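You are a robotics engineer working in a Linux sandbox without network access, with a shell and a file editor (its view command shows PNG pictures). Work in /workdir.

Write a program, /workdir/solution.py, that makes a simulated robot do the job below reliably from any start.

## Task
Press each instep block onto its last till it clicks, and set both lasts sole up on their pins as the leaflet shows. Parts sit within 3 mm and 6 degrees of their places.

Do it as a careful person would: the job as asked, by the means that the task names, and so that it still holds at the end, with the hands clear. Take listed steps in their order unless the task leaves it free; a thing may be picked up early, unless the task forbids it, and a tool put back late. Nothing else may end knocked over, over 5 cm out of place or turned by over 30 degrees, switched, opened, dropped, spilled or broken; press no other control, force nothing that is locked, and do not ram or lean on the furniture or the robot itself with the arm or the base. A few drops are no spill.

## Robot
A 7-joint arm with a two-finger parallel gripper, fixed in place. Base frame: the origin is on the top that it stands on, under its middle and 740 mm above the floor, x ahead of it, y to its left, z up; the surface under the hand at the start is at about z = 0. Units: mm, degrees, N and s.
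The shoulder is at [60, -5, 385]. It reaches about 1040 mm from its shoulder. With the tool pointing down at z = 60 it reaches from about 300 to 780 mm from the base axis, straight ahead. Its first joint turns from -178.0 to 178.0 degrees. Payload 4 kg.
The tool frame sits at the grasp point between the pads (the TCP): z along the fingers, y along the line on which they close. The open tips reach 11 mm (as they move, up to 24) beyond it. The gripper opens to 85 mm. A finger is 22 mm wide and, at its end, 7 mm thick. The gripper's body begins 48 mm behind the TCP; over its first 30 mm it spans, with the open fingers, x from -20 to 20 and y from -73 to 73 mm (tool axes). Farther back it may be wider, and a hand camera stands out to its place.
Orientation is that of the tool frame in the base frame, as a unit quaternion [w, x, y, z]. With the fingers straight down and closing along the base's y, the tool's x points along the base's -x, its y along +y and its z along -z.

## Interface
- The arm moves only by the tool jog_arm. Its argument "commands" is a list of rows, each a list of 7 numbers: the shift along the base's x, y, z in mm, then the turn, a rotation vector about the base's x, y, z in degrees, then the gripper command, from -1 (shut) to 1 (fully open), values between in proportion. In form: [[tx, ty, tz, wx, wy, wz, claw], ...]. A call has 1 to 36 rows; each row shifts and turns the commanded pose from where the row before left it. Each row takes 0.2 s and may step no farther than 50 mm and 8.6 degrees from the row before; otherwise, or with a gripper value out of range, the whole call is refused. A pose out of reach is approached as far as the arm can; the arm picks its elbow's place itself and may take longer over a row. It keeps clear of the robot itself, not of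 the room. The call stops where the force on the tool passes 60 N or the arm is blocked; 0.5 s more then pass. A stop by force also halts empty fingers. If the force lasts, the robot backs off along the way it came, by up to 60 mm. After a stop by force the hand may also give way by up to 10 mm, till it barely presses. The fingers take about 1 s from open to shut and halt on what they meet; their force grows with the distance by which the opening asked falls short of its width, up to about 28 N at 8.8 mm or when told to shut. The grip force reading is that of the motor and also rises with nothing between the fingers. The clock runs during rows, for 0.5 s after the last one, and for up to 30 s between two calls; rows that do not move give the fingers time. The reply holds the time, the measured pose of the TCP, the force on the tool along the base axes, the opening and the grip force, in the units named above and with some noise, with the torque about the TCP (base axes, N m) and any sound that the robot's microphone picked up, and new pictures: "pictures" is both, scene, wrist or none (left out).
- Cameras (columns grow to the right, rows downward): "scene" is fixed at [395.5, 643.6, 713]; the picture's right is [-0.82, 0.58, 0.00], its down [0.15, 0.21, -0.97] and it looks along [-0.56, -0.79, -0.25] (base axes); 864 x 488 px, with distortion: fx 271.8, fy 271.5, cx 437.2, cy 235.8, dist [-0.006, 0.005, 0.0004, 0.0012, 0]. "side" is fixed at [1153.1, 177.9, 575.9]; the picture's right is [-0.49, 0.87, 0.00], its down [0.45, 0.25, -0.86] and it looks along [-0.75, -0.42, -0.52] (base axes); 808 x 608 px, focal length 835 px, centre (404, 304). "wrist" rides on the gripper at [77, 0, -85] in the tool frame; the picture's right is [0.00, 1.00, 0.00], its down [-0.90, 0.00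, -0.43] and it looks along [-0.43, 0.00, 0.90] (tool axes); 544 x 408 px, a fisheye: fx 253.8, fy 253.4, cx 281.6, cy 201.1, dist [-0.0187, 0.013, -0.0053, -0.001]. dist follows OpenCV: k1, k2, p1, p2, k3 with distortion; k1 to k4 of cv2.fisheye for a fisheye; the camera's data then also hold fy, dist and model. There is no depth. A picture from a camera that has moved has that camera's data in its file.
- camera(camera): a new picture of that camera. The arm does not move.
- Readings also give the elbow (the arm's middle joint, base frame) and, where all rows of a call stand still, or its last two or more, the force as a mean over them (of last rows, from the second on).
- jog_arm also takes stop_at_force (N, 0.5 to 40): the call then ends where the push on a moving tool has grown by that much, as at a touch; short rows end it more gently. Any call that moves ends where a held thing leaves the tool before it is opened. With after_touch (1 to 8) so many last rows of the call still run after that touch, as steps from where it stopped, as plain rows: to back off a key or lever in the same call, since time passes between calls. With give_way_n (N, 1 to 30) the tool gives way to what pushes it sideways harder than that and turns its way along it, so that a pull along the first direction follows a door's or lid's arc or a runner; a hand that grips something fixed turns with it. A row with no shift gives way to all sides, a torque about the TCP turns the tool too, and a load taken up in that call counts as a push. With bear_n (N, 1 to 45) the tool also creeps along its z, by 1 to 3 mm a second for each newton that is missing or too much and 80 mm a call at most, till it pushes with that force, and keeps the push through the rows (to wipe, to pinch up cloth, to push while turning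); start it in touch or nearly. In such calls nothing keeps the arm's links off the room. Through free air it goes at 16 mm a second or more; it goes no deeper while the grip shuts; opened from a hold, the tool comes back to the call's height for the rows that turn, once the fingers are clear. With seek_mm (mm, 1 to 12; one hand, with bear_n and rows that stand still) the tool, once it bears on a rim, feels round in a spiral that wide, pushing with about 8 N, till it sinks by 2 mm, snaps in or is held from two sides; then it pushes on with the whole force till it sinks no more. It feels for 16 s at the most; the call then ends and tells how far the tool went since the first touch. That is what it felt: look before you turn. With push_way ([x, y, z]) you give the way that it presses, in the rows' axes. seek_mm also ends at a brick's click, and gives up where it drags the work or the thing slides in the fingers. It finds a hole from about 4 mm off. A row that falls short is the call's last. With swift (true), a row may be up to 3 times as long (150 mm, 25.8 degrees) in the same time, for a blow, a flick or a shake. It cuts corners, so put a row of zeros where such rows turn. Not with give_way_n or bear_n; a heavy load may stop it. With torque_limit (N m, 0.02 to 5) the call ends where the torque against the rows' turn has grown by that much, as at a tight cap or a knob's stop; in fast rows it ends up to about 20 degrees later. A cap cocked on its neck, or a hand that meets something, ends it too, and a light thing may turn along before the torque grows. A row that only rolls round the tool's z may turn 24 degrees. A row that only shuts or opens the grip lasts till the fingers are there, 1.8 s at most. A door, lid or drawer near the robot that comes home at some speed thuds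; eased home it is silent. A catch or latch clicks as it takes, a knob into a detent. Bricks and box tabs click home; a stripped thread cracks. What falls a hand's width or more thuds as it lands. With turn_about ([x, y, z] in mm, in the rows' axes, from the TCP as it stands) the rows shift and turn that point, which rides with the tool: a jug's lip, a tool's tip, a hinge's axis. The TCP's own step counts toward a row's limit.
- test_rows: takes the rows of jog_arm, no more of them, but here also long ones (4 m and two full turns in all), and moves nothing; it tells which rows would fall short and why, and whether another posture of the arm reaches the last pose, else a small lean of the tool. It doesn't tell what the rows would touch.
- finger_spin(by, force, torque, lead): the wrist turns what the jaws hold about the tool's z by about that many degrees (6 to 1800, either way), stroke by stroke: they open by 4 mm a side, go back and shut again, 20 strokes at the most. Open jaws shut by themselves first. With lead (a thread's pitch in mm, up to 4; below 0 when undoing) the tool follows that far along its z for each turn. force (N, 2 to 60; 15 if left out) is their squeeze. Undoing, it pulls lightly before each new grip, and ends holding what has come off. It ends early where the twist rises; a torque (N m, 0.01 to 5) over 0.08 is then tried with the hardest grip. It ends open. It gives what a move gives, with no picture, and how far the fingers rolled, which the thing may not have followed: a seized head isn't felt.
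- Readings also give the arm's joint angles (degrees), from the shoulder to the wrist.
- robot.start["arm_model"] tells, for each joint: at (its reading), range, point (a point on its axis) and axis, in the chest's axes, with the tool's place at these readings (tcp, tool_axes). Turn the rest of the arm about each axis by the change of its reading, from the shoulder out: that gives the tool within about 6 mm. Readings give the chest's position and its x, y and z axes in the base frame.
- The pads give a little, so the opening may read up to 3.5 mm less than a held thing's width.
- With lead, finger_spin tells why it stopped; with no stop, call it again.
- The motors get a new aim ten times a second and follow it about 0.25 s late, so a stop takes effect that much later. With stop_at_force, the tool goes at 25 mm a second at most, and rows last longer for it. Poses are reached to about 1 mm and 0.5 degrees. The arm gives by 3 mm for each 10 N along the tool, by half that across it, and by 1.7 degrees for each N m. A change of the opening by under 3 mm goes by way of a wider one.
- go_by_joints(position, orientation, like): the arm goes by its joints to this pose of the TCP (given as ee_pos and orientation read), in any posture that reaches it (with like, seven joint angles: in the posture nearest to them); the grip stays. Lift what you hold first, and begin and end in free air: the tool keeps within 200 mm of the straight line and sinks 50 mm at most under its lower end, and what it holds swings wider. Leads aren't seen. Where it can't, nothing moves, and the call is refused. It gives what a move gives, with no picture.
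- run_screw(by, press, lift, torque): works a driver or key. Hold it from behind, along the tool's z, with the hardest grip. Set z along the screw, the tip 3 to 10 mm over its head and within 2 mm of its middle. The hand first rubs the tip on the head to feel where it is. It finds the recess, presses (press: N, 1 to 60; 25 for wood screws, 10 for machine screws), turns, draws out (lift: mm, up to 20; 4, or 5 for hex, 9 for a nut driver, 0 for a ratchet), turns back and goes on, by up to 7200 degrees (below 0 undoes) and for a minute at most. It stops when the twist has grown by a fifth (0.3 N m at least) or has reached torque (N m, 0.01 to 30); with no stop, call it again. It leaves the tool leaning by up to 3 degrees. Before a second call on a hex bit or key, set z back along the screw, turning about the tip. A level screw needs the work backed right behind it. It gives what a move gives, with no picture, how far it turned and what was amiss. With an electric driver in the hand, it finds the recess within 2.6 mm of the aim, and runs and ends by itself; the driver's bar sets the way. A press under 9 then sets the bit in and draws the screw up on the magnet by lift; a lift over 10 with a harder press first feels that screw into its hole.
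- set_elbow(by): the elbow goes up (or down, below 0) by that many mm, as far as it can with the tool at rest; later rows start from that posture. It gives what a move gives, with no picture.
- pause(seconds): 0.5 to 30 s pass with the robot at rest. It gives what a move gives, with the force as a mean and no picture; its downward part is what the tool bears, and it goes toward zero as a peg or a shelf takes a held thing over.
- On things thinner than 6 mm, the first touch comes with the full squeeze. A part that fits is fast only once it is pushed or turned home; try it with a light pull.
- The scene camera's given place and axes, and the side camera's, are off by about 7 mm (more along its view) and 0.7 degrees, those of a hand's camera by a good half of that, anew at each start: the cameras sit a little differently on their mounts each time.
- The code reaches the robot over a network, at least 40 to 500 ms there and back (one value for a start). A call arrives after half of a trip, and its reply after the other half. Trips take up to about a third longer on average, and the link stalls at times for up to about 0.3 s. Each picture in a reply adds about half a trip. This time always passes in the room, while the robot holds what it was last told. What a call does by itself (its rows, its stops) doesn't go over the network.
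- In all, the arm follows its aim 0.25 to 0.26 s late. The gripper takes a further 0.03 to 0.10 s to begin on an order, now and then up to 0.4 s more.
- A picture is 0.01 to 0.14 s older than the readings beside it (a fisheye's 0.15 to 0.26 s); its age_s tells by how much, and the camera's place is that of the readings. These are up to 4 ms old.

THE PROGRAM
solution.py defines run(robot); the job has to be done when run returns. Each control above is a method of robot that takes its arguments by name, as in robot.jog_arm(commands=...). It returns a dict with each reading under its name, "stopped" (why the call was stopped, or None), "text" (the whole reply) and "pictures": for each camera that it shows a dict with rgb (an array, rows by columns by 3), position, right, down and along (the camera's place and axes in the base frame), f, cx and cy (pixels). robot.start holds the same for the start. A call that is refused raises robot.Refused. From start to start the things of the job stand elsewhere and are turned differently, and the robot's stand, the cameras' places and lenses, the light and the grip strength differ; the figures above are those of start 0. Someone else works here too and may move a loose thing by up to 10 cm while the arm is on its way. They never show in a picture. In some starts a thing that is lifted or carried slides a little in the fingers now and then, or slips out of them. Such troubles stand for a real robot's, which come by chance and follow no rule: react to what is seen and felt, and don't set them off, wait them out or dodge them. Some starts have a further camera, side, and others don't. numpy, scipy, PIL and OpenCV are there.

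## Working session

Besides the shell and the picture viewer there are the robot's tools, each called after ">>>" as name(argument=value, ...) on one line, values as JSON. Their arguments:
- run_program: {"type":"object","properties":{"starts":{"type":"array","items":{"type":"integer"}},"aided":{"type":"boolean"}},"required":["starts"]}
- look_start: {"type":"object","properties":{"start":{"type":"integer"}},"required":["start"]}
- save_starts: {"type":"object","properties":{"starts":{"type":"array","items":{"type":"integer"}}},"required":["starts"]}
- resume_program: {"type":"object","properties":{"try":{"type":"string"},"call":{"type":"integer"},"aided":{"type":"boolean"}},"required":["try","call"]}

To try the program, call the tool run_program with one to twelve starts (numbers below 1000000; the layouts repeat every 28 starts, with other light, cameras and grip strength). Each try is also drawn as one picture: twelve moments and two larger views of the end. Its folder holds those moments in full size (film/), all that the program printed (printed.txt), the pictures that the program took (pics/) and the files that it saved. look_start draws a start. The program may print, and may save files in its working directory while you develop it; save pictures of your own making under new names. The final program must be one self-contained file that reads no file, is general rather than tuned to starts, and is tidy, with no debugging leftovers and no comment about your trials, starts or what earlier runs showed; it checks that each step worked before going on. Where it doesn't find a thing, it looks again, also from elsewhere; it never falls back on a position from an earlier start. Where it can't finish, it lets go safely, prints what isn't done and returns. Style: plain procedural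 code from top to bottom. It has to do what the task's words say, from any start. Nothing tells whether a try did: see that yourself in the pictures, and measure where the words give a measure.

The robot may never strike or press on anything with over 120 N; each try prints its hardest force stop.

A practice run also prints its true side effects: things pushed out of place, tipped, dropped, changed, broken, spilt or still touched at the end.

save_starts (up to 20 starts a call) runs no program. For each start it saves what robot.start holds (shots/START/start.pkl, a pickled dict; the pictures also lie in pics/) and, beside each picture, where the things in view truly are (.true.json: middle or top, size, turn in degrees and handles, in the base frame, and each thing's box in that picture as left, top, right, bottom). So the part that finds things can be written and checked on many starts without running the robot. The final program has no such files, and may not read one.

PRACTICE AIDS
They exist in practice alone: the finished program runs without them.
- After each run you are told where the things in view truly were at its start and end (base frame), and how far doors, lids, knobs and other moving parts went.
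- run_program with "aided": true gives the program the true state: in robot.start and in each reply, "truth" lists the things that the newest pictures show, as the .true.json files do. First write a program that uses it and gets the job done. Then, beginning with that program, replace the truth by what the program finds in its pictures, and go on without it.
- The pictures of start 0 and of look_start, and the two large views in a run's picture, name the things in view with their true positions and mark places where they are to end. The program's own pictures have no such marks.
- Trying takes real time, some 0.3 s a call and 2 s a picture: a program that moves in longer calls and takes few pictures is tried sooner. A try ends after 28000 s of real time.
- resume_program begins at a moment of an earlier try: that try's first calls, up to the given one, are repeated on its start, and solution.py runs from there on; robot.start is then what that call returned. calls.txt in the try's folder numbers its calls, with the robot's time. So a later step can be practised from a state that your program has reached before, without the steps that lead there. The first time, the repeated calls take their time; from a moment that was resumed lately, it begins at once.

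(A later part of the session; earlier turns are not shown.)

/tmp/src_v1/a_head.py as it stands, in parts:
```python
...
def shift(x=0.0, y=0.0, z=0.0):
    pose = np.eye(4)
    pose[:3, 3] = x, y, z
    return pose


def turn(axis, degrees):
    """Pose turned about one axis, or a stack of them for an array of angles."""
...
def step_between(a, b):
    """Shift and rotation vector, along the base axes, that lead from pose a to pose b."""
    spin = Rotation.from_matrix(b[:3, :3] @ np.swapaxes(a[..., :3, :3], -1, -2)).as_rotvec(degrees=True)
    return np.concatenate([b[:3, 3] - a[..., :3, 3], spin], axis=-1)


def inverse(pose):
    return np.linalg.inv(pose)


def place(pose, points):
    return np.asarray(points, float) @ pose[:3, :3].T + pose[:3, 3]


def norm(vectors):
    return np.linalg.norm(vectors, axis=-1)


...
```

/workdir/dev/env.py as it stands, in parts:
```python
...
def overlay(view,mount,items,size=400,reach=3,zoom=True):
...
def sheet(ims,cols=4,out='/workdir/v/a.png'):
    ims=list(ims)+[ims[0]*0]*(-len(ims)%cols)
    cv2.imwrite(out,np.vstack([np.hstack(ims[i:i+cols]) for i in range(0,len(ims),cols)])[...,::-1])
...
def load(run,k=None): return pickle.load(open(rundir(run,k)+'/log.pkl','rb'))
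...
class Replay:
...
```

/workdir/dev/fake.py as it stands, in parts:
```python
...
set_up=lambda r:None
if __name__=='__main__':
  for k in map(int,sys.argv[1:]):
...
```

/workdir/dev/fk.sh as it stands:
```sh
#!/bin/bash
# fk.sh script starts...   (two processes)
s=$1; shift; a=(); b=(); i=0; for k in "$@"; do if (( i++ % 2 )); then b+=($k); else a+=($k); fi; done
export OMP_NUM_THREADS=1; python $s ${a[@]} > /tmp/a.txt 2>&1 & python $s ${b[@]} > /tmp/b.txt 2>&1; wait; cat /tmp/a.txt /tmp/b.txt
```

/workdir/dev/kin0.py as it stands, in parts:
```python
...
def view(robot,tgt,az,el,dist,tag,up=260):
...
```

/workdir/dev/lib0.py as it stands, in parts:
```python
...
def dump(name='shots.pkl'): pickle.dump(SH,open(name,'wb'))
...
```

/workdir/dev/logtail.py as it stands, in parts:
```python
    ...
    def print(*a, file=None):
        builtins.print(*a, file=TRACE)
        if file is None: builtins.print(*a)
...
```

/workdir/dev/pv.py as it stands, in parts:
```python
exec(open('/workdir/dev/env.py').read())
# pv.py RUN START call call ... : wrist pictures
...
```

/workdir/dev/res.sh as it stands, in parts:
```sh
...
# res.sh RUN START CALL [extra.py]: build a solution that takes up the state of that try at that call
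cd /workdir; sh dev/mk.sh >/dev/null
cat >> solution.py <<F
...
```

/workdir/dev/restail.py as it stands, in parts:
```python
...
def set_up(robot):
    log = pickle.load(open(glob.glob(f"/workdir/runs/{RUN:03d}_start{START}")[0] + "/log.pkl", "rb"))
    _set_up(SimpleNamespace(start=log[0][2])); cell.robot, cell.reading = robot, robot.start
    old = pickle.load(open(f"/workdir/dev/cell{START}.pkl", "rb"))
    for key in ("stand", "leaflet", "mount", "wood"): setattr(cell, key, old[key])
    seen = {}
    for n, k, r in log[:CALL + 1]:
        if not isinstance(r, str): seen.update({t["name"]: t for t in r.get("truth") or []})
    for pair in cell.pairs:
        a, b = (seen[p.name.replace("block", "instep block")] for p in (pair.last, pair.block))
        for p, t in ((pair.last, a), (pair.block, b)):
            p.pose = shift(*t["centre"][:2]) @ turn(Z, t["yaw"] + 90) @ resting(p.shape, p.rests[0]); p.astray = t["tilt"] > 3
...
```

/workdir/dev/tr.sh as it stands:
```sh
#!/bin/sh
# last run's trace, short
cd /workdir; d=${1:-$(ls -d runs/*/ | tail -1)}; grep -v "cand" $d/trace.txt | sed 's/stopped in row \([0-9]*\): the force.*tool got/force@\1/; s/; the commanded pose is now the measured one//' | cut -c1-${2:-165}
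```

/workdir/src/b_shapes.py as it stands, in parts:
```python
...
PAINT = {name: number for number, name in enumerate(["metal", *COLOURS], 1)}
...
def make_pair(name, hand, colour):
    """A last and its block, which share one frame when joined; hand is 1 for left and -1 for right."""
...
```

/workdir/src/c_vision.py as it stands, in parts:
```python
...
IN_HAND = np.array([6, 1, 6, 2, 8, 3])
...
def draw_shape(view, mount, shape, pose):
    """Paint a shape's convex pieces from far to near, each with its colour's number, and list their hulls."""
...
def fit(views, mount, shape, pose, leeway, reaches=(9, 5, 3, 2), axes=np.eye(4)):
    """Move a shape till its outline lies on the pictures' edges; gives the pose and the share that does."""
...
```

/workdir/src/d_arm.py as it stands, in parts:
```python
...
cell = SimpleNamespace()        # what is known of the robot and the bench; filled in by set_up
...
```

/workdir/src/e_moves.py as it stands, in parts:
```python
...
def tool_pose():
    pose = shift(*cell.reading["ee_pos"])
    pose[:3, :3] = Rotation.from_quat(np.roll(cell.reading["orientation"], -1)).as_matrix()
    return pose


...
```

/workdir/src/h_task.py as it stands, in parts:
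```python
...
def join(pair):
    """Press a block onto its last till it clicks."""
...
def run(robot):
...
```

View /workdir/v/a.png

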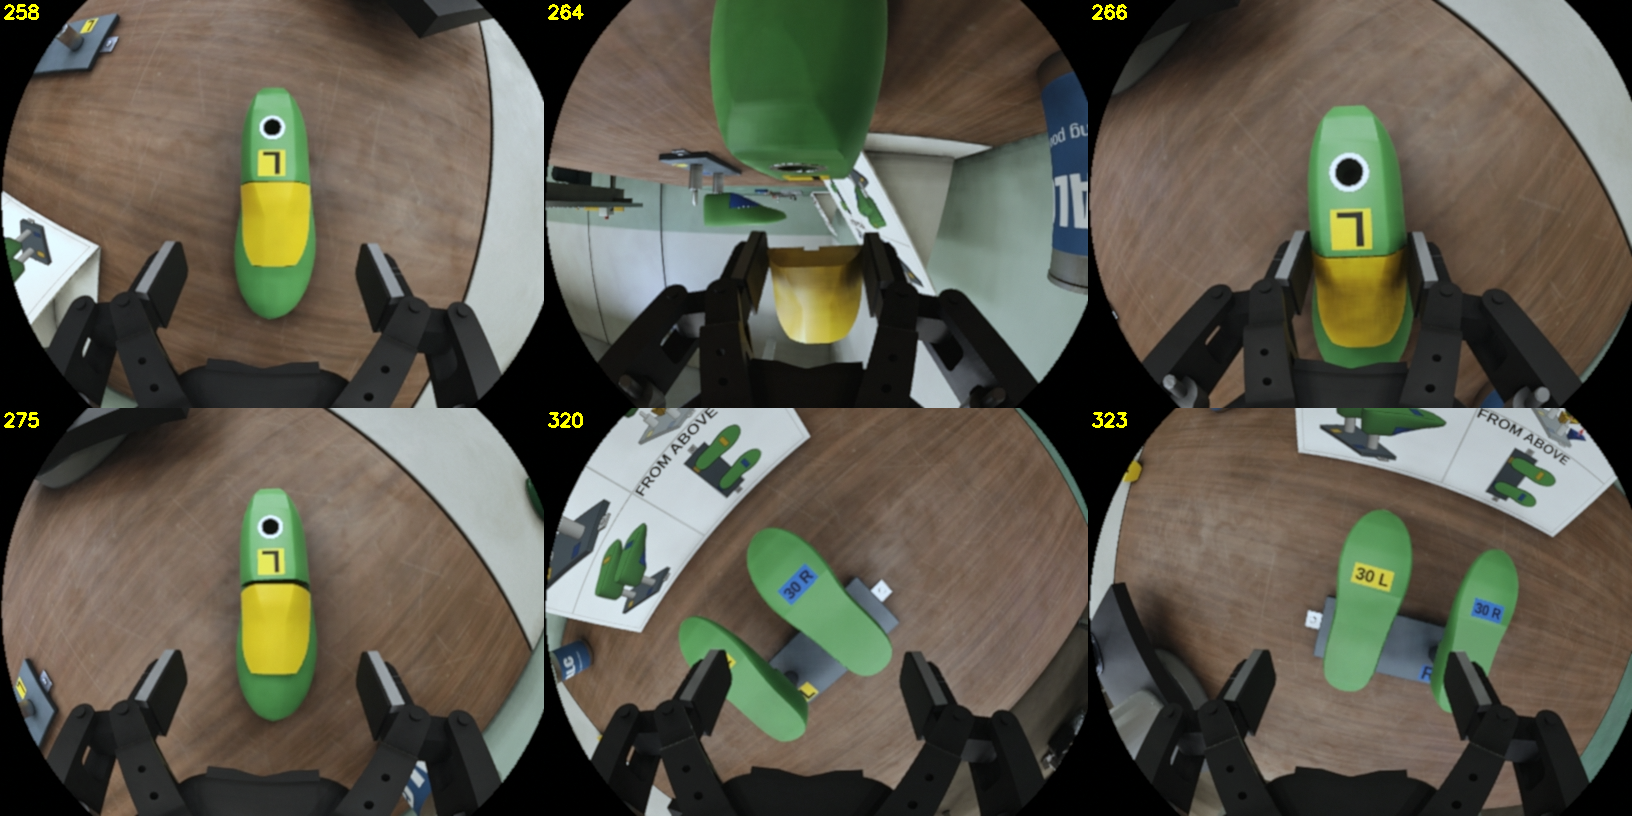

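```bash
cd /workdir; for k in 1 2; do echo == $k; dev/tr.sh runs/029_start$k 170 | grep -v "STEP let_go\| level \| check .* 0.00 \|force@"; done
```

```text
== 1
    0 STEP survey
   26 STEP join yellow
   31 track yellow block 0.98 [ 169. -240.   16.] err [ 0.8  0.2 -0.2] yaw -0.6 tilt 0.0/0
   37 gap 46.8
   40 grip yellow block 0.83 [ 200. -385.   52.] err [-0.3  0.5  0.2] yaw -0.5 tilt 0.3/0 [ 0.24  0.71 -0.32  0.12  0.23 -0.87] 1
   45 touch 0.6
   50 track yellow block 0.97 [ 199. -386.   16.] err [ 0.3  0.8 -0.2] yaw -0.3 tilt 0.0/0
   55 gap 48.5
   59 grip yellow block 0.91 [481. 215. 122.] err [-0.2 -0.4 -0.1] yaw 0.2 tilt 1.7/2 [ 0.95  0.3   0.5   1.5   0.7  -0.19] 1
   59 track left last 0.99 [525. 200.  35.] err [ 0.  -0.5  0.3] yaw -0.1 tilt 0.0/0
   66 -- jog_arm None ['heard: snap'] 47.7
   66 seat True -0.21 [0.7, 0.3, 5.9]
   69 track left last 0.86 [525. 200.  35.] err [ 0.3 -0.2  0.3] yaw -0.1 tilt 0.0/0
   69 STEP join blue
   73 track blue block 1.00 [512.  19.  16.] err [ 0.8  0.3 -0.2] yaw -0.1 tilt 0.0/0
   78 gap 48.1
   79 BY JOINTS
   87 grip blue block 0.89 [ 306. -169.  122.] err [-0.2 -0.1 -0. ] yaw 0.2 tilt 2.5/2 [-0.99  0.37  0.93 -1.91  1.85  0.54] 1
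   87 track right last 0.14 [ 333. -157.   35.] err [-86.6 -45.    0.3] yaw 10.7 tilt 0.0/0
join: the right last is no longer where it was
   89 grip blue block 0.77 [ 245. -432.   49.] err [ 0.7 -1.  -0.4] yaw -0.0 tilt 1.2/2 [ 0.29 -0.77  1.63  1.15  0.5  -0.12] 3
   92 touch 0.14
   95 STEP join blue
  108 track right last 0.94 [ 420. -112.   35.] err [ 0.6 -0.1  0.3] yaw 0.1 tilt 0.0/0
  112 gap 58.0
  115 grip right last 0.90 [ 109. -293.   34.] err [ 0.2 -0.1 -1.1] yaw -0.4 tilt 0.6/0 [ 0.45 -1.07 36.68  0.19  0.41 -3.75] 3
  120 touch -0.35
  125 track blue block 1.00 [ 243. -431.   16.] err [ 0.3 -0.7 -0.2] yaw 0.4 tilt 0.0/0
  130 gap 47.9
  133 grip blue block 0.92 [  77. -296.  122.] err [-0.  -0.   0.4] yaw 0.2 tilt 0.6/0 [-0.71 -0.78  0.16 -0.13  0.36  0.07] 1
  133 track right last 0.99 [ 111. -297.   35.] err [ 0.3 -0.7  0.3] yaw -0.3 tilt 0.0/0
  140 seat True 0.24 [0.0, -1.0, 0.8]
  143 track right last 0.87 [ 111. -296.   35.] err [ 0.4 -0.5  0.3] yaw 0.4 tilt 0.0/0
  143 STEP mount yellow
  150 track left last 0.82 [525. 200.  35.] err [ 0.3 -0.3  0.3] yaw -0.1 tilt 0.0/0
  154 gap 56.8
  158 grip left last 0.68 [558. 336. 132.] err [0.5 0.6 0.7] yaw 178.7 tilt 90.8/90 [-1.04  0.87 -0.44 -0.15  0.7  -0.11] 9
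  163 touch 1.14
  167 gap 59.8
  171 grip left last 0.59 [447.  70. 144.] err [0.4 0.  0.4] yaw 179.8 tilt 178.1/178 [-4.5   0.52  4.59  1.54 -0.71  1.01] 9
  175 pin -0.83 [-0.5, -3.0, 1.0] [-0.02, 0.07, 0.07]
  177 STEP mount blue
  183 track right last 0.89 [ 111. -296.   35.] err [ 0.7 -0.2  0.3] yaw 0.4 tilt 0.0/0
  188 gap 57.2
  190 -- jog_arm stopped in row 26: the held thing left the tool [] 0.3
mount: the right last slipped out of the fingers
  191 STEP mount blue
  195 check right last 0.04 [372. -10.  86.] err [-26.5  79.7  52.3] yaw -138.1 tilt 174.3/0 -0.1 [12.24  2.24 -0.57  0.55  1.72  0.07]
  200 track right last 0.89 [398. -89.  35.] err [-0.1  1.   0.3] yaw -0.5 tilt 0.0/0
  203 gap 56.6
  207 grip right last 0.44 [552. 296. 137.] err [-0.8  0.7  0.5] yaw 44.4 tilt 87.8/88 [-7.38 -1.05  9.11 -0.46 -2.08 -1.99] 9
  211 touch 2.48
  216 gap 58.6
  218 -- jog_arm stopped in row 29: the held thing left the tool [] 0.0
mount: the right last slipped out of the fingers
  219 STEP mount blue
  226 turn right last (0, -0.97, 0.23) (0, 0.52, -0.85) 0
  226 turn right last (0, -0.97, 0.23) (0, -0.52, -0.85) 222
  232 track right last 0.95 [660. 189.  28.] err [-0.1 -0.1  0.8] yaw -170.2 tilt 102.0/104
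  237 gap 69.3
  239 -- jog_arm stopped in row 26: the held thing left the tool [] 0.1
mount: the right last slipped out of the fingers
  241 STEP mount blue
  250 turn right last (0, -0.97, 0.23) (0, 0.52, -0.85) 0
  250 turn right last (0, -0.97, 0.23) (0, -0.52, -0.85) 222
  255 track right last 0.94 [503. 406.  28.] err [-0.   0.2  0.6] yaw -169.7 tilt 102.2/104
  260 gap 69.2
  263 grip right last 0.74 [514. 335.  80.] err [-1.3 -0.1  0.1] yaw -0.6 tilt 29.7/33 [-0.7   0.88  0.41  1.63  0.82  0.29] 9
  268 touch 0.43
  285 track right last 0.88 [525. 327.  35.] err [0.1 0.2 0.3] yaw -0.0 tilt 0.0/0
  291 gap 57.0
  293 -- jog_arm stopped in row 27: the held thing left the tool [] 0.1
mount: the right last slipped out of the fingers
  295 STEP mount blue
  305 track right last 0.87 [558. 287.  35.] err [ 0.6 -0.4  0.3] yaw -0.3 tilt 0.0/0
  308 gap 57.3
  311 grip right last 0.64 [516. 335. 128.] err [0.1 0.  0.2] yaw -119.2 tilt 90.3/90 [ 0.37 -1.28  1.11  0.24  0.45  0.53] 9
  316 touch 2.13
  321 gap 58.5
  323 -- jog_arm stopped in row 26: the held thing left the tool [] 0.2
mount: the right last slipped out of the fingers
  324 STEP mount blue
  329 turn right last (0, 0.97, 0.23) (0, 0.52, -0.85) 222
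  333 track right last 0.89 [561. 241.  25.] err [ 0.1  0.2 -0.7] yaw 176.6 tilt 103.3/105
  337 gap 69.4
  341 grip right last 0.67 [559. 289.  82.] err [-1.1 -0.   1. ] yaw -0.9 tilt 28.6/33 [ 1.43 -0.26 -0.95 -2.95 -0.92  1.83] 9
  344 touch 1.11
  357 turn right last (0, 0.97, 0.23) (0, 0.52, -0.85) 222
  361 track right last 0.93 [562. 320.  27.] err [0.2 0.2 0.8] yaw 176.6 tilt 105.6/105
  364 gap 68.9
  365 -- jog_arm stopped in row 6: the held thing left the tool [] 0.0
mount: the right last slipped out of the fingers
  367 STEP mount blue
  376 turn right last (0, 0.97, 0.23) (0, 0.52, -0.85) 222
  380 track right last 0.93 [554. 296.  25.] err [ 0.1  0.7 -0.7] yaw 176.0 tilt 103.0/105
  386 gap 69.8
  388 -- jog_arm stopped in row 16: the held thing left the tool [] 0.0
mount: the right last slipped out of the fingers
  390 STEP mount blue
  397 turn right last (0, 0.97, 0.23) (0, 0.52, -0.85) 222
  401 track right last 0.94 [546. 314.  27.] err [ 1.  -0.3  0.6] yaw 176.6 tilt 105.2/105
  404 gap 68.7
  408 grip right last 0.76 [557. 290.  81.] err [-0.8  0.7  0.2] yaw 0.2 tilt 31.1/31 [-0.29 -1.03 -0.11 -0.15 -0.07  0.63] 1
  412 touch -0.11
  428 track right last 0.87 [545. 317.  35.] err [-0.5 -0.2  0.3] yaw 0.2 tilt 0.0/0
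  434 gap 56.8
  437 grip right last 0.62 [515. 335. 130.] err [0.2 0.5 0.8] yaw -136.4 tilt 90.6/90 [-0.81 -1.62 -0.51 -0.75  0.54  0.62] 9
  439 touch 2.21
  443 gap 59.0
  445 -- jog_arm stopped in row 29: the held thing left the tool ['heard: thud'] 0.0
mount: the right last slipped out of the fingers
  446 STEP mount blue
  452 turn right last (0, -0.97, 0.23) (0, 0.52, -0.85) 0
  452 turn right last (0, -0.97, 0.23) (0, -0.52, -0.85) 222
  457 track right last 0.81 [513. 239.  26.] err [ 0.4  0.4 -0.9] yaw -169.8 tilt 102.9/104
  461 gap 69.1
  463 -- jog_arm stopped in row 12: the held thing left the tool [] 0.0
mount: the right last slipped out of the fingers
  465 STEP mount blue
  471 turn right last (0, -0.97, 0.23) (0, 0.52, -0.85) 0
  471 turn right last (0, -0.97, 0.23) (0, -0.52, -0.85) 222
  476 track right last 0.84 [547. 312.  26.] err [ 0.7  0.5 -0.6] yaw -169.7 tilt 103.5/104
  482 gap 68.7
  485 grip right last 0.77 [559. 290.  80.] err [ 0.4  0.2 -0.6] yaw -1.3 tilt 31.4/32 [-0.25  0.08  0.2   0.47  0.49 -0.21] 1
  489 touch -0.17
  504 track right last 0.85 [550. 297.  35.] err [0.7 0.1 0.3] yaw -0.1 tilt 0.0/0
  508 gap 58.0
  511 grip right last 0.66 [512. 335.  68.] err [-0.1  0.5 -0.1] yaw 0.4 tilt 1.0/0 [ 0.31 -0.81 -0.75  0.2  -0.99 -0.26] 9
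  514 touch 0.49
  525 track right last 0.92 [513. 335.  35.] err [0.6 0.2 0.3] yaw -0.2 tilt 0.0/0
  529 gap 57.0
  532 grip right last 0.39 [559. 290. 132.] err [0.2 0.6 0.6] yaw 162.4 tilt 90.2/90 [-0.11 -1.19  0.05 -0.57  0.48  0.04] 9
mount: the right last does not sit in the fingers as it should
  534 grip right last 0.66 [514. 333.  68.] err [-0.2  0.8  0. ] yaw -0.0 tilt 1.1/1 [-0.07 -1.42 -0.2  -0.63  0.58  0.05] 9
  539 touch 0.2
  543 STEP mount blue
  546 track right last 0.88 [516. 335.  35.] err [0.1 0.9 0.3] yaw 0.1 tilt 0.0/0
  550 gap 57.3
  553 grip right last 0.46 [558. 291. 129.] err [-0.7  0.9 -0.1] yaw 107.9 tilt 90.2/90 [ 1.05 -1.42  1.36 -0.32  0.19 -0.27] 9
  558 touch 1.05
  562 gap 58.2
  566 grip right last 0.48 [360. -13. 138.] err [-0.2 -0.   0.5] yaw -179.7 tilt 179.5/179 [-1.23 -1.29 -1.74 -0.52 -0.56 -0.84] 9
  570 pin 7.34 [0.4, -0.2, 0.6] [-0.07, -0.03, 0.02]
  573 grip right last 0.31 [361. -13. 139.] err [ 1.5 -0.9  8. ] yaw 178.6 tilt 165.0/176 [-8.22  1.39  5.43  0.58 15.14 -2.3 ] 9
mount: the right last does not sit in the fingers as it should
  575 grip right last 0.67 [512. 337.  49.] err [ 0.3 -0.5 -0.1] yaw 178.7 tilt 153.9/153 [-3.25  0.46 -8.39  1.47  3.24 -0.86] 9
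  577 touch -0.38
  580 STEP mount blue
  589 track right last 0.86 [516. 335.  24.] err [ 0.5 -0.2  0.9] yaw -179.8 tilt 156.0/156
  595 gap 58.1
  598 grip right last 0.67 [361. -17. 138.] err [-0.  -0.3  0.7] yaw -179.8 tilt 177.5/178 [-4.21 -1.3  -1.81 -0.69 -2.43 -0.8 ] 9
  601 pin -0.73 [-0.5, -0.2, 1.6] [0.11, 0.16, 0.01]
  603 STEP press_home yellow
  610 press 0.98 [-0.5, 1.5, 0.3]
  612 STEP press_home blue
  616 press 0.35 [1.2, -0.7, 0.7]
  618 STEP check yellow
  621 check left last 0.96 [445.  73.  87.] err [-0.2 -0.1 -0.1] yaw 179.5 tilt 176.6/176 0.47 [-0.24  1.32  0.2  -0.29 -0.51 -0.01]
  621 STEP check blue
  623 check right last 0.97 [360. -11.  87.] err [ 0.2  0.7 -0.1] yaw 179.4 tilt 176.5/176 0.35 [-0.64  1.45  0.14 -0.38 -0.38  0.  ]
calls 623 pics 88 cpu 128 sim 1658.4
== 2
    0 STEP survey
   28 STEP join yellow
   34 track yellow block 1.00 [  42. -226.   16.] err [-0.4  0.2 -0.2] yaw -0.4 tilt 0.0/0
   37 gap 48.4
   40 grip yellow block 0.97 [  21. -342.   48.] err [-0.8  0.1 -0.1] yaw -0.0 tilt 3.1/2 [1.3  0.91 3.59 0.09 3.22 0.38] 1
   43 touch 0.31
   48 track yellow block 1.00 [  19. -341.   16.] err [-0.9 -0.2 -0.2] yaw -0.3 tilt 0.0/0
   51 gap 48.0
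   55 grip yellow block 0.99 [493.  78. 121.] err [0.4 0.  0.5] yaw -0.3 tilt 1.1/2 [0.04 0.95 2.77 0.52 0.65 0.43] 1
   55 track left last 0.99 [520.  57.  35.] err [-0.5  0.6  0.3] yaw -0.4 tilt 0.0/0
   59 seat True 0.33 [0.2, -0.7, 1.1]
   62 track left last 0.78 [520.  57.  35.] err [-0.4 -0.4  0.3] yaw -0.5 tilt 0.0/0
   62 STEP join blue
   65 track blue block 1.00 [538. 248.  16.] err [-0.9  0.6 -0.2] yaw 0.4 tilt 0.0/0
   68 gap 47.6
   69 BY JOINTS
   74 -- go_by_joints the held thing left the tool ['heard: thud'] 0.0
join: the blue block slipped out of the fingers
   75 STEP join blue
   78 track right last 0.91 [ 264. -286.   35.] err [ 0.  -0.7  0.3] yaw 0.3 tilt 0.0/0
   81 gap 58.3
   84 grip right last 0.82 [  18. -339.   68.] err [-1.1  0.1 -1.2] yaw -0.4 tilt 0.5/0 [ 0.6  -1.    1.54  0.26  0.68 -0.54] 1
   86 touch -0.63
   99 track blue block 0.97 [ 203. -249.   16.] err [-0.1 -0.3 -0.2] yaw 0.1 tilt 0.0/0
  104 gap 0.1
join: the fingers missed the blue block
  106 STEP join blue
  115 track blue block 1.00 [ 140. -261.   16.] err [-0.2  0.3 -0.2] yaw -0.5 tilt 0.0/0
  119 gap 48.8
  121 -- jog_arm stopped in row 8: the held thing left the tool [] 0.0
join: the blue block slipped out of the fingers
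  123 STEP join blue
  132 track blue block 1.00 [ 160. -273.   16.] err [ 0.1  0.2 -0.2] yaw 0.3 tilt 0.0/0
  135 gap 48.3
  138 grip blue block 0.95 [ -14. -341.  124.] err [-0.3 -0.4 -0.3] yaw 0.0 tilt 0.9/0 [-0.7  -0.89 -0.27 -0.54  0.96  0.96] 1
  138 track right last 0.99 [  21. -340.   35.] err [-0.7 -0.3  0.3] yaw -0.0 tilt 0.0/0
  142 seat True -0.43 [-0.3, -0.2, 0.5]
  145 track right last 0.84 [  21. -340.   35.] err [-0.1  0.4  0.3] yaw 0.2 tilt 0.0/0
  145 STEP mount yellow
  152 track left last 0.84 [520.  57.  35.] err [-0.2 -0.5  0.3] yaw -0.5 tilt 0.0/0
  156 gap 57.1
  159 grip left last 0.61 [469. 244. 129.] err [-0.5 -0.   0.4] yaw -179.7 tilt 91.7/91 [ 0.77  1.25  0.23  0.16  1.45 -0.03] 9
  162 touch 1.93
  166 gap 58.7
  170 grip left last 0.67 [408. -34. 140.] err [-0.6  0.1  0.7] yaw 179.4 tilt 179.4/180 [-0.61  0.6   0.52  0.83 -0.07  1.31] 9
  174 pin -0.7 [1.9, -0.1, 2.9] [0.11, 0.15, -0.01]
  176 STEP mount blue
  182 track right last 0.84 [  21. -340.   35.] err [-0.2 -0.1  0.3] yaw 0.2 tilt 0.0/0
  187 gap 56.8
  190 grip right last 0.56 [ 111. -383.  131.] err [ 0.1  0.1 -0.1] yaw 156.7 tilt 92.1/92 [-0.95 -0.89  2.99 -1.27  1.87 -0.95] 9
  195 touch 1.35
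  200 gap 58.5
  204 grip right last 0.50 [ 322. -118.  139.] err [-0.6 -0.1 -0.2] yaw -179.7 tilt 179.7/179 [-0.1  -1.39 -0.7  -0.43 -0.38 -0.79] 9
  206 pin -1.72 [0.4, -1.0, 3.2] [0.04, 0.14, 0.04]
  208 STEP press_home yellow
  212 press 1.07 [-1.0, -0.2, 0.4]
  214 STEP press_home blue
  219 press 0.45 [0.1, 0.0, -0.5]
  221 STEP check yellow
  225 check left last 0.97 [407. -35.  86.] err [-0.7 -0.6 -0.2] yaw -179.8 tilt 176.7/176 0.2 [-1.25  0.31  0.05 -0.43 -0.51 -0.  ]
  225 STEP check blue
  227 check right last 0.98 [ 324. -118.   87.] err [-0.3  0.  -0.1] yaw 179.5 tilt 176.6/176 -0.47 [-0.26  1.54  0.12 -0.51 -0.37  0.01]
calls 227 pics 35 cpu 45 sim 565.0
```

```bash
cd /workdir; cat dev/restail.py; cat > dev/rp1.py <<'E'
exec(open('/workdir/dev/env.py').read())
TRACE=open('/dev/null','w')
def once(k):
    log=load(29,k); S=[]
    global measure_grip
    mg=MG
    def hook(view,*g):
        S.append(dict(call=cell.calls,k=k,view=view,mount=cell.mount,name=cell.held.name,whole=cell.held.shape is cell.held.pair.whole,tool=tool_pose(),grip=cell.grip,truth=[t for t in cell.reading['truth'] if t['name']==cell.held.name.replace('block','instep block')]))
        return mg(view,*g)
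    measure_grip=hook
    try: run(Replay(log))
    except KeyboardInterrupt as e: print(e)
    pickle.dump(S,open(f'/workdir/dev/hand{k}.pkl','wb')); print(k,len(S))
MG=measure_grip
for k in map(int,sys.argv[1:]): once(k)
E
time dev/fk.sh dev/rp1.py 1 2 3 4 | grep -v "slipped"
```

```text
import pickle, glob
_set_up = set_up
def set_up(robot):
    log = pickle.load(open(glob.glob(f"/workdir/runs/{RUN:03d}_start{START}")[0] + "/log.pkl", "rb"))
    _set_up(SimpleNamespace(start=log[0][2])); cell.robot, cell.reading = robot, robot.start
    old = pickle.load(open(f"/workdir/dev/cell{START}.pkl", "rb"))
    for key in ("stand", "leaflet", "mount", "wood"): setattr(cell, key, old[key])
    seen = {}
    for n, k, r in log[:CALL + 1]:
        if not isinstance(r, str): seen.update({t["name"]: t for t in r.get("truth") or []})
    for pair in cell.pairs:
        a, b = (seen[p.name.replace("block", "instep block")] for p in (pair.last, pair.block))
        for p, t in ((pair.last, a), (pair.block, b)):
            p.pose = shift(*t["centre"][:2]) @ turn(Z, t["yaw"] + 90) @ resting(p.shape, p.rests[0]); p.astray = t["tilt"] > 3
        if norm(np.subtract(a["centre"], b["centre"])) < 23: pair.stage, pair.last.shape, pair.block.pose, pair.block.astray = JOINED, pair.whole, None, True
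        if a["centre"][2] > 80: pair.stage = MOUNTED; pair.last.pose = on_pin(pair); pair.last.astray = False
def survey(): pass
join: the right last is no longer where it was
mount: the right last does not sit in the fingers as it should
mount: the right last does not sit in the fingers as it should
1 23
mount: the right last does not sit in the fingers as it should
let_go: the hand fell short of its place
let_go: the hand was stopped: stopped in row 3: the force on the tool passed its limit at 64 N (the readings are from after the stop); the commanded pose is now the measured one
let_go: the hand fell short of its place
Not done: the left last does not sit true on its pin.
Not done: the right last does not sit true on its pin.
3 9
join: the fingers missed the blue block
2 8
join: the fingers missed the blue block
mount: the left last does not sit in the fingers as it should
4 11
real	2m46.457s
user	4m25.518s
sys	0m2.522s
```

```bash
cd /workdir; cat > dev/h1.py <<'E'
exec(open('/workdir/dev/env.py').read())
PAIRS={'left':make_pair("left", 1, "yellow"),'right':make_pair("right", -1, "blue")}; PAIRS['yellow']=PAIRS['left']; PAIRS['blue']=PAIRS['right']
S=[s for k in (1,2,3,4) for s in pickle.load(open(f'/workdir/dev/hand{k}.pkl','rb'))]
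for s in S:
    p=PAIRS[s['name'].split()[0]]; s['shape']=p.block.shape if 'block' in s['name'] else p.whole if s['whole'] else p.bare
def best(s):
    slides = [shift(x, 0, z) @ turn(Y, tilt) for x, z, tilt in product((-7, 7), (-5, 9), (-14, 14))]
    fits=[fit([s['view']], s['mount'], s['shape'], s['tool'] @ inverse(grip), IN_HAND, (16, 8, 4, 3, 2), s['tool']) for grip in [s['grip'],*(s['grip']@d for d in slides)]]
    return max(fits,key=lambda f:f[1])
if __name__=='__main__':
    want=[(1,532),(1,207),(1,566),(1,573),(3,188),(3,190),(1,553),(2,204)]
    ims=[]
    for s in S:
        if (s['k'],s['call']) in want:
            pose,sup=best(s); im=overlay(s['view'],s['mount'],[(s['shape'],pose)],500); cv2.putText(im,f"{s['k']} {s['call']} {sup:.2f}",(3,18),0,.6,(255,255,0),2); ims.append(im)
    sheet(ims,4)
E
OMP_NUM_THREADS=1 python dev/h1.py
```

```text
(no output)
```

View /workdir/v/a.png

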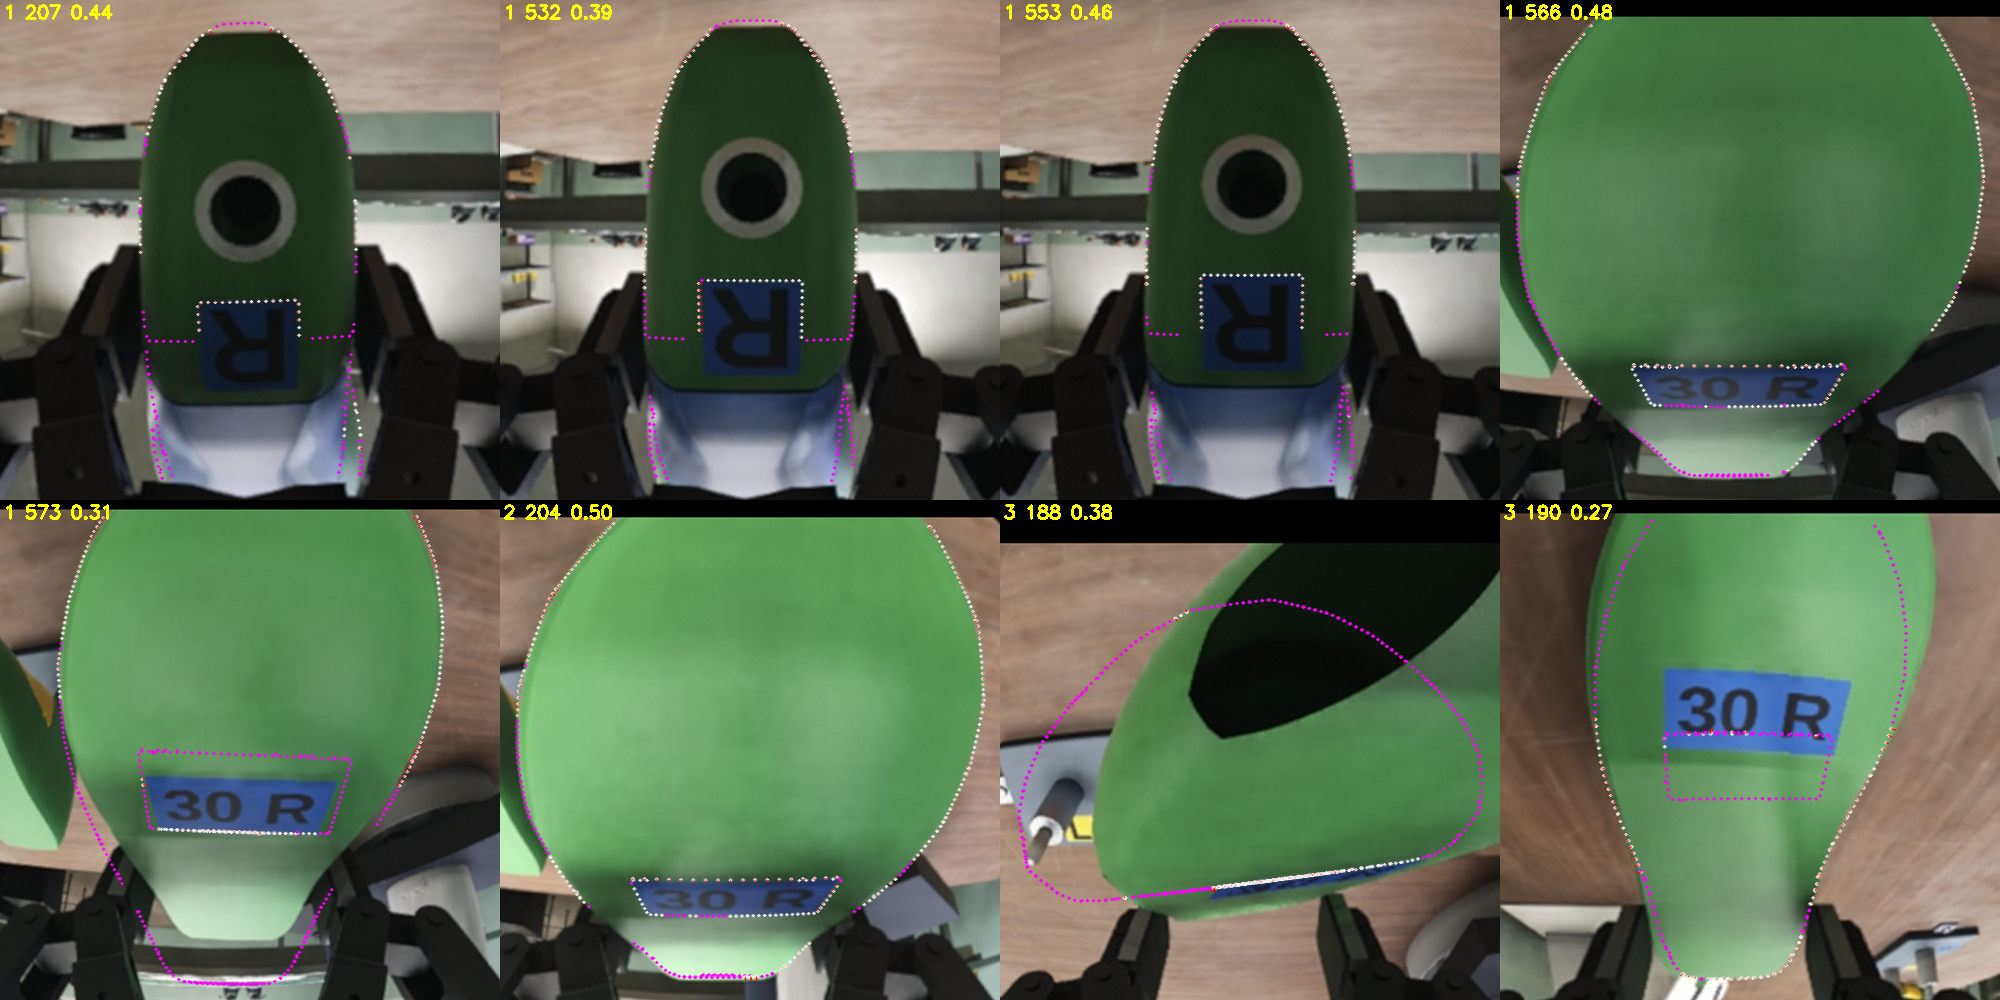

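```bash
cd /workdir; cat > dev/h2.py <<'E'
exec(open('/workdir/dev/h1.py').read().split("if __name__")[0])
SL=[shift(x,0,z)@turn(Y,t) for x,z,t in product(range(-16,17,8),range(-40,9,8),range(-48,49,8))]
def merit(view,mount,shape,pose,cols):
    canvas=draw_shape(view,mount,shape,pose)[0]; canvas[view.blind]=0
    return sum(w*(2*np.count_nonzero(view.masks[c][canvas==PAINT[c]])-np.count_nonzero(canvas==PAINT[c])) for c,w in cols)
def fill(view,mount,shape,pose,c):
    m=view.masks[c][(draw_shape(view,mount,shape,pose)[0]==PAINT[c])&~view.blind]; return m.sum()/(len(m)+10)
for i,s in enumerate(S):
    if i%2!=int(sys.argv[1]): continue
    p=PAIRS[s['name'].split()[0]]; blk='block' in s['name']; v,m,sh=s['view'],s['mount'],s['shape']
    cols=[(p.colour,1)] if blk else [('green',1),(p.colour,1)]
    t=time.time(); G=[s['tool']@inverse(s['grip']@d) for d in SL]; sc=np.array([merit(v,m,sh,g,cols) for g in G]); t=time.time()-t
    F=[fit([v],m,sh,g,IN_HAND,(16,8,4,3,2),s['tool']) for g in [s['tool']@inverse(s['grip']),*[G[j] for j in np.argsort(-sc)[:6]]]]
    def err(pose):
        if not s['truth']: return -1
        mid=[5.7,1.1*p.hand,52.6] if blk else [0,0,34.3]; return norm(place(pose,mid)-s['truth'][0]['centre'])
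    b=max(F,key=lambda f:f[1])
    print(s['k'],s['call'],s['name'][:10],'first %.2f fill %.2f err %.1f'%(F[0][1],fill(v,m,sh,F[0][0],cols[0][0]),err(F[0][0])),'| best %.2f fill %.2f/%.2f err %.1f'%(b[1],fill(v,m,sh,b[0],cols[0][0]),fill(v,m,sh,b[0],p.colour),err(b[0])),step_between(s['grip'],inverse(b[0])@s['tool']).round(0),' '.join('%.2f'%f[1] for f in F[1:]),'%.1fs'%t)
E
dev/fk.sh dev/h2.py 0 1 | sort -n -k1 -k2
```

```text
1 40 yellow blo first 0.83 fill 0.99 err 0.6 | best 0.84 fill 0.99/0.99 err 0.7 [ 0.  1. -1.  0.  0. -1.] 0.83 0.83 0.83 0.83 0.83 0.84 0.5s
1 59 yellow blo first 0.91 fill 0.97 err 0.5 | best 0.91 fill 0.97/0.97 err 0.5 [ 1.  0.  1.  1.  1. -0.] 0.91 0.91 0.90 0.91 0.91 0.62 0.5s
1 87 blue block first 0.89 fill 0.97 err 0.2 | best 0.90 fill 0.97/0.97 err 0.3 [-1.  0.  1. -2.  1.  1.] 0.89 0.89 0.88 0.90 0.88 0.89 0.4s
1 89 blue block first 0.75 fill 0.97 err 1.3 | best 0.77 fill 0.97/0.97 err 1.3 [ 0. -1.  2.  1.  1. -0.] 0.75 0.75 0.77 0.76 0.76 0.76 0.5s
1 115 right last first 0.59 fill 0.94 err 2.0 | best 0.90 fill 0.96/0.82 err 1.2 [ 0. -1. 37.  0.  0. -4.] 0.90 0.90 0.90 0.90 0.90 0.90 0.8s
1 133 blue block first 0.92 fill 0.97 err 0.4 | best 0.92 fill 0.97/0.97 err 0.4 [-1. -1.  0. -0.  0.  0.] 0.92 0.91 0.92 0.92 0.92 0.92 0.5s
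1 158 left last first 0.65 fill 0.87 err 1.0 | best 0.67 fill 0.87/0.48 err 1.1 [-1.  1. -0. -0.  1. -0.] 0.66 0.65 0.67 0.67 0.67 0.65 0.9s
1 171 left last first 0.59 fill 0.95 err 0.6 | best 0.61 fill 0.95/0.71 err 0.5 [-4.  1.  4.  2. -1.  1.] 0.61 0.38 0.36 0.29 0.60 0.47 0.9s
1 207 right last first 0.40 fill 0.86 err 2.0 | best 0.40 fill 0.86/0.19 err 2.0 [-7. -1. 10. -1. -3. -2.] 0.14 0.18 0.13 0.17 0.20 0.17 0.9s
1 263 right last first 0.74 fill 0.97 err 1.3 | best 0.75 fill 0.97/0.83 err 1.3 [-1.  1.  0.  2.  1.  0.] 0.74 0.75 0.74 0.73 0.73 0.74 0.9s
1 311 right last first 0.64 fill 0.86 err 0.2 | best 0.64 fill 0.86/0.48 err 0.2 [ 0. -1.  1.  0.  0.  1.] 0.64 0.63 0.22 0.62 0.63 0.30 0.8s
1 341 right last first 0.67 fill 0.96 err 1.4 | best 0.67 fill 0.96/0.85 err 1.4 [ 2. -0. -1. -3. -1.  2.] 0.67 0.67 0.67 0.67 0.66 0.67 0.9s
1 408 right last first 0.76 fill 0.98 err 1.1 | best 0.76 fill 0.98/0.87 err 1.1 [-0. -1. -0. -0. -0.  1.] 0.76 0.76 0.76 0.76 0.76 0.76 0.8s
1 437 right last first 0.61 fill 0.87 err 1.1 | best 0.61 fill 0.87/0.47 err 1.1 [-1. -2. -1. -1.  1.  1.] 0.29 0.28 0.61 0.23 0.60 0.16 0.8s
1 485 right last first 0.77 fill 0.99 err 0.7 | best 0.78 fill 0.99/0.96 err 0.7 [-0.  0.  0.  0.  0. -0.] 0.77 0.78 0.78 0.78 0.78 0.77 0.8s
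1 511 right last first 0.65 fill 0.96 err 1.4 | best 0.66 fill 0.96/0.98 err 1.4 [ 2. -1.  0.  0.  1. -0.] 0.65 0.66 0.62 0.66 0.64 0.60 0.9s
1 532 right last first 0.39 fill 0.86 err 1.8 | best 0.39 fill 0.86/0.33 err 1.8 [ 1. -1.  1. -0. -1. -0.] 0.26 0.15 0.28 0.21 0.24 0.18 0.9s
1 534 right last first 0.66 fill 0.87 err 0.8 | best 0.67 fill 0.87/0.59 err 0.9 [-0. -1. -0. -1.  1.  0.] 0.66 0.66 0.67 0.67 0.50 0.66 0.9s
1 553 right last first 0.43 fill 0.85 err 2.4 | best 0.43 fill 0.85/0.36 err 2.4 [ 2. -1.  2. -0. -1. -0.] 0.18 0.29 0.25 0.29 0.18 0.19 1.1s
1 566 right last first 0.46 fill 0.95 err 0.5 | best 0.47 fill 0.95/0.62 err 0.5 [-1. -1. -2. -1. -1. -1.] 0.25 0.46 0.47 0.04 0.09 0.10 1.0s
1 573 right last first 0.04 fill 0.78 err 10.1 | best 0.62 fill 0.94/0.81 err 1.0 [-3.  0. -8.  2.  3. -1.] 0.61 0.61 0.61 0.51 0.61 0.62 1.0s
1 575 right last first 0.04 fill 0.84 err 2.9 | best 0.66 fill 0.94/0.82 err 0.6 [-3.  0. -8.  1.  3. -1.] 0.66 0.66 0.66 0.64 0.66 0.66 1.0s
1 598 right last first 0.67 fill 0.99 err 0.7 | best 0.67 fill 0.99/0.87 err 0.7 [-4. -1. -2. -1. -2. -1.] 0.67 0.67 0.66 0.66 0.67 0.67 0.9s
2 40 yellow blo first 0.97 fill 0.99 err 0.8 | best 0.99 fill 0.99/0.99 err 0.8 [2. 1. 4. 0. 5. 0.] 0.97 0.99 0.96 0.99 0.99 0.97 0.4s
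2 55 yellow blo first 0.99 fill 0.99 err 0.7 | best 0.99 fill 0.99/0.99 err 0.7 [0. 1. 3. 1. 1. 0.] 0.99 0.99 0.99 0.99 0.98 0.99 0.5s
2 84 right last first 0.82 fill 0.96 err 1.6 | best 0.83 fill 0.96/0.52 err 1.6 [ 1. -1.  2.  0.  1. -1.] 0.82 0.83 0.82 0.82 0.82 0.82 0.8s
2 138 blue block first 0.95 fill 0.97 err 0.6 | best 0.97 fill 0.97/0.97 err 0.7 [-1. -1. -0. -1.  0.  1.] 0.95 0.94 0.95 0.97 0.97 0.94 0.5s
2 159 left last first 0.61 fill 0.86 err 0.7 | best 0.61 fill 0.86/0.55 err 0.7 [ 1.  1.  0.  0.  1. -0.] 0.60 0.59 0.61 0.60 0.61 0.60 0.9s
2 170 left last first 0.66 fill 0.97 err 1.0 | best 0.66 fill 0.97/0.81 err 1.0 [-1.  1.  1.  1. -0.  1.] 0.66 0.64 0.64 0.15 0.23 0.64 1.0s
2 190 right last first 0.56 fill 0.86 err 0.2 | best 0.56 fill 0.86/0.33 err 0.2 [-1. -1.  3. -1.  2. -1.] 0.32 0.20 0.33 0.54 0.23 0.36 1.0s
2 204 right last first 0.49 fill 0.97 err 0.6 | best 0.58 fill 0.85/0.00 err 20.8 [ -2.  -0. -23.   2. -24.   8.] 0.49 0.48 0.45 0.58 0.27 0.06 0.9s
3 41 left last first 0.84 fill 0.97 err 0.7 | best 0.89 fill 0.97/0.82 err 0.7 [ 6.  2. 32. -1.  0.  1.] 0.89 0.89 0.88 0.88 0.88 0.89 0.9s
3 59 yellow blo first 0.84 fill 0.98 err 0.8 | best 0.84 fill 0.98/0.98 err 0.8 [ 0.  0. -0.  0.  0.  0.] 0.84 0.82 0.84 0.84 0.83 0.84 0.5s
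3 88 blue block first 0.69 fill 0.94 err 0.6 | best 0.72 fill 0.94/0.94 err 0.4 [-0. -1.  1. -1.  1.  1.] 0.69 0.72 0.69 0.68 0.68 0.70 0.5s
3 112 yellow blo first 0.83 fill 0.97 err 1.1 | best 0.83 fill 0.97/0.97 err 1.1 [ 1.  0. -0.  0.  0. -0.] 0.83 0.83 0.64 0.83 0.83 0.61 0.4s
3 130 right last first 0.50 fill 0.87 err 0.6 | best 0.50 fill 0.87/0.33 err 0.6 [-7. -1.  8.  0. -2. -1.] 0.47 0.30 0.50 0.49 0.33 0.29 0.9s
3 154 left last first 0.62 fill 0.87 err 1.8 | best 0.63 fill 0.87/0.50 err 1.9 [-1.  0. -1.  0.  1. -0.] 0.62 0.63 0.62 0.63 0.63 0.62 0.9s
3 188 right last first 0.23 fill 0.94 err 23.5 | best 0.52 fill 0.98/0.00 err 7.0 [ -1. -12. -34.  -8. -42.  -1.] 0.43 0.52 0.13 0.24 0.49 0.46 0.9s
3 190 right last first 0.00 fill 0.56 err 40.2 | best 0.84 fill 0.98/0.83 err 1.0 [-22.  -2. -34.  -2.  -4.  -4.] 0.69 0.84 0.83 0.81 0.80 0.53 1.0s
3 197 right last first 0.00 fill 0.56 err 40.6 | best 0.84 fill 0.99/0.82 err 1.7 [-21.  -2. -34.  -2.  -5.  -4.] 0.81 0.65 0.67 0.84 0.75 0.55 1.0s
4 37 left last first 0.72 fill 0.95 err 1.2 | best 0.72 fill 0.95/0.77 err 1.2 [-1.  1. -0.  0. -0.  0.] 0.72 0.72 0.72 0.72 0.38 0.68 0.8s
4 106 blue block first 0.73 fill 0.94 err 0.6 | best 0.74 fill 0.94/0.94 err 0.7 [-1. -1.  1. -0.  1.  1.] 0.73 0.73 0.73 0.74 0.74 0.74 0.5s
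4 132 yellow blo first 0.86 fill 0.98 err 0.7 | best 0.86 fill 0.98/0.98 err 0.7 [ 1. -0.  2.  2.  1. -0.] 0.86 0.84 0.86 0.61 0.84 0.55 0.4s
4 172 left last first 0.55 fill 0.88 err 1.4 | best 0.56 fill 0.88/0.57 err 1.5 [ 1.  1. -0.  0.  0.  0.] 0.55 0.54 0.54 0.17 0.56 0.53 0.9s
4 204 right last first 0.57 fill 0.87 err 1.5 | best 0.57 fill 0.87/0.37 err 1.5 [-0. -2.  2. -1.  0.  0.] 0.29 0.20 0.29 0.33 0.21 0.14 0.9s
4 217 right last first 0.62 fill 0.93 err 0.5 | best 0.63 fill 0.93/0.61 err 0.5 [ 0. -1. -1.  0. -1. -1.] 0.63 0.62 0.31 0.24 0.61 0.12 0.9s
4 240 left last first 0.76 fill 0.98 err 0.6 | best 0.76 fill 0.98/0.91 err 0.6 [-1.  1. -0.  2. -1.  0.] 0.76 0.75 0.76 0.76 0.75 0.76 0.8s
4 264 left last first 0.04 fill 0.54 err 98.8 | best 0.14 fill 0.88/0.19 err 55.6 [ 44.   0.  17.  -1. -37.  -0.] 0.10 0.04 0.07 0.14 0.09 0.06 0.9s
4 266 left last first 0.68 fill 0.86 err 2.2 | best 0.69 fill 0.87/0.87 err 1.9 [ 7.  0. 33.  0.  1. -2.] 0.69 0.68 0.67 0.68 0.68 0.68 0.9s
4 284 left last first 0.55 fill 0.89 err 1.5 | best 0.59 fill 0.89/0.50 err 2.3 [-2.  1. -0. -0.  2. -0.] 0.55 0.57 0.59 0.56 0.56 0.58 0.9s
4 297 left last first 0.64 fill 0.93 err 1.0 | best 0.65 fill 0.93/0.80 err 1.0 [-5.  1. -3. -0. -0.  1.] 0.64 0.49 0.65 0.28 0.25 0.65 0.9s
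```

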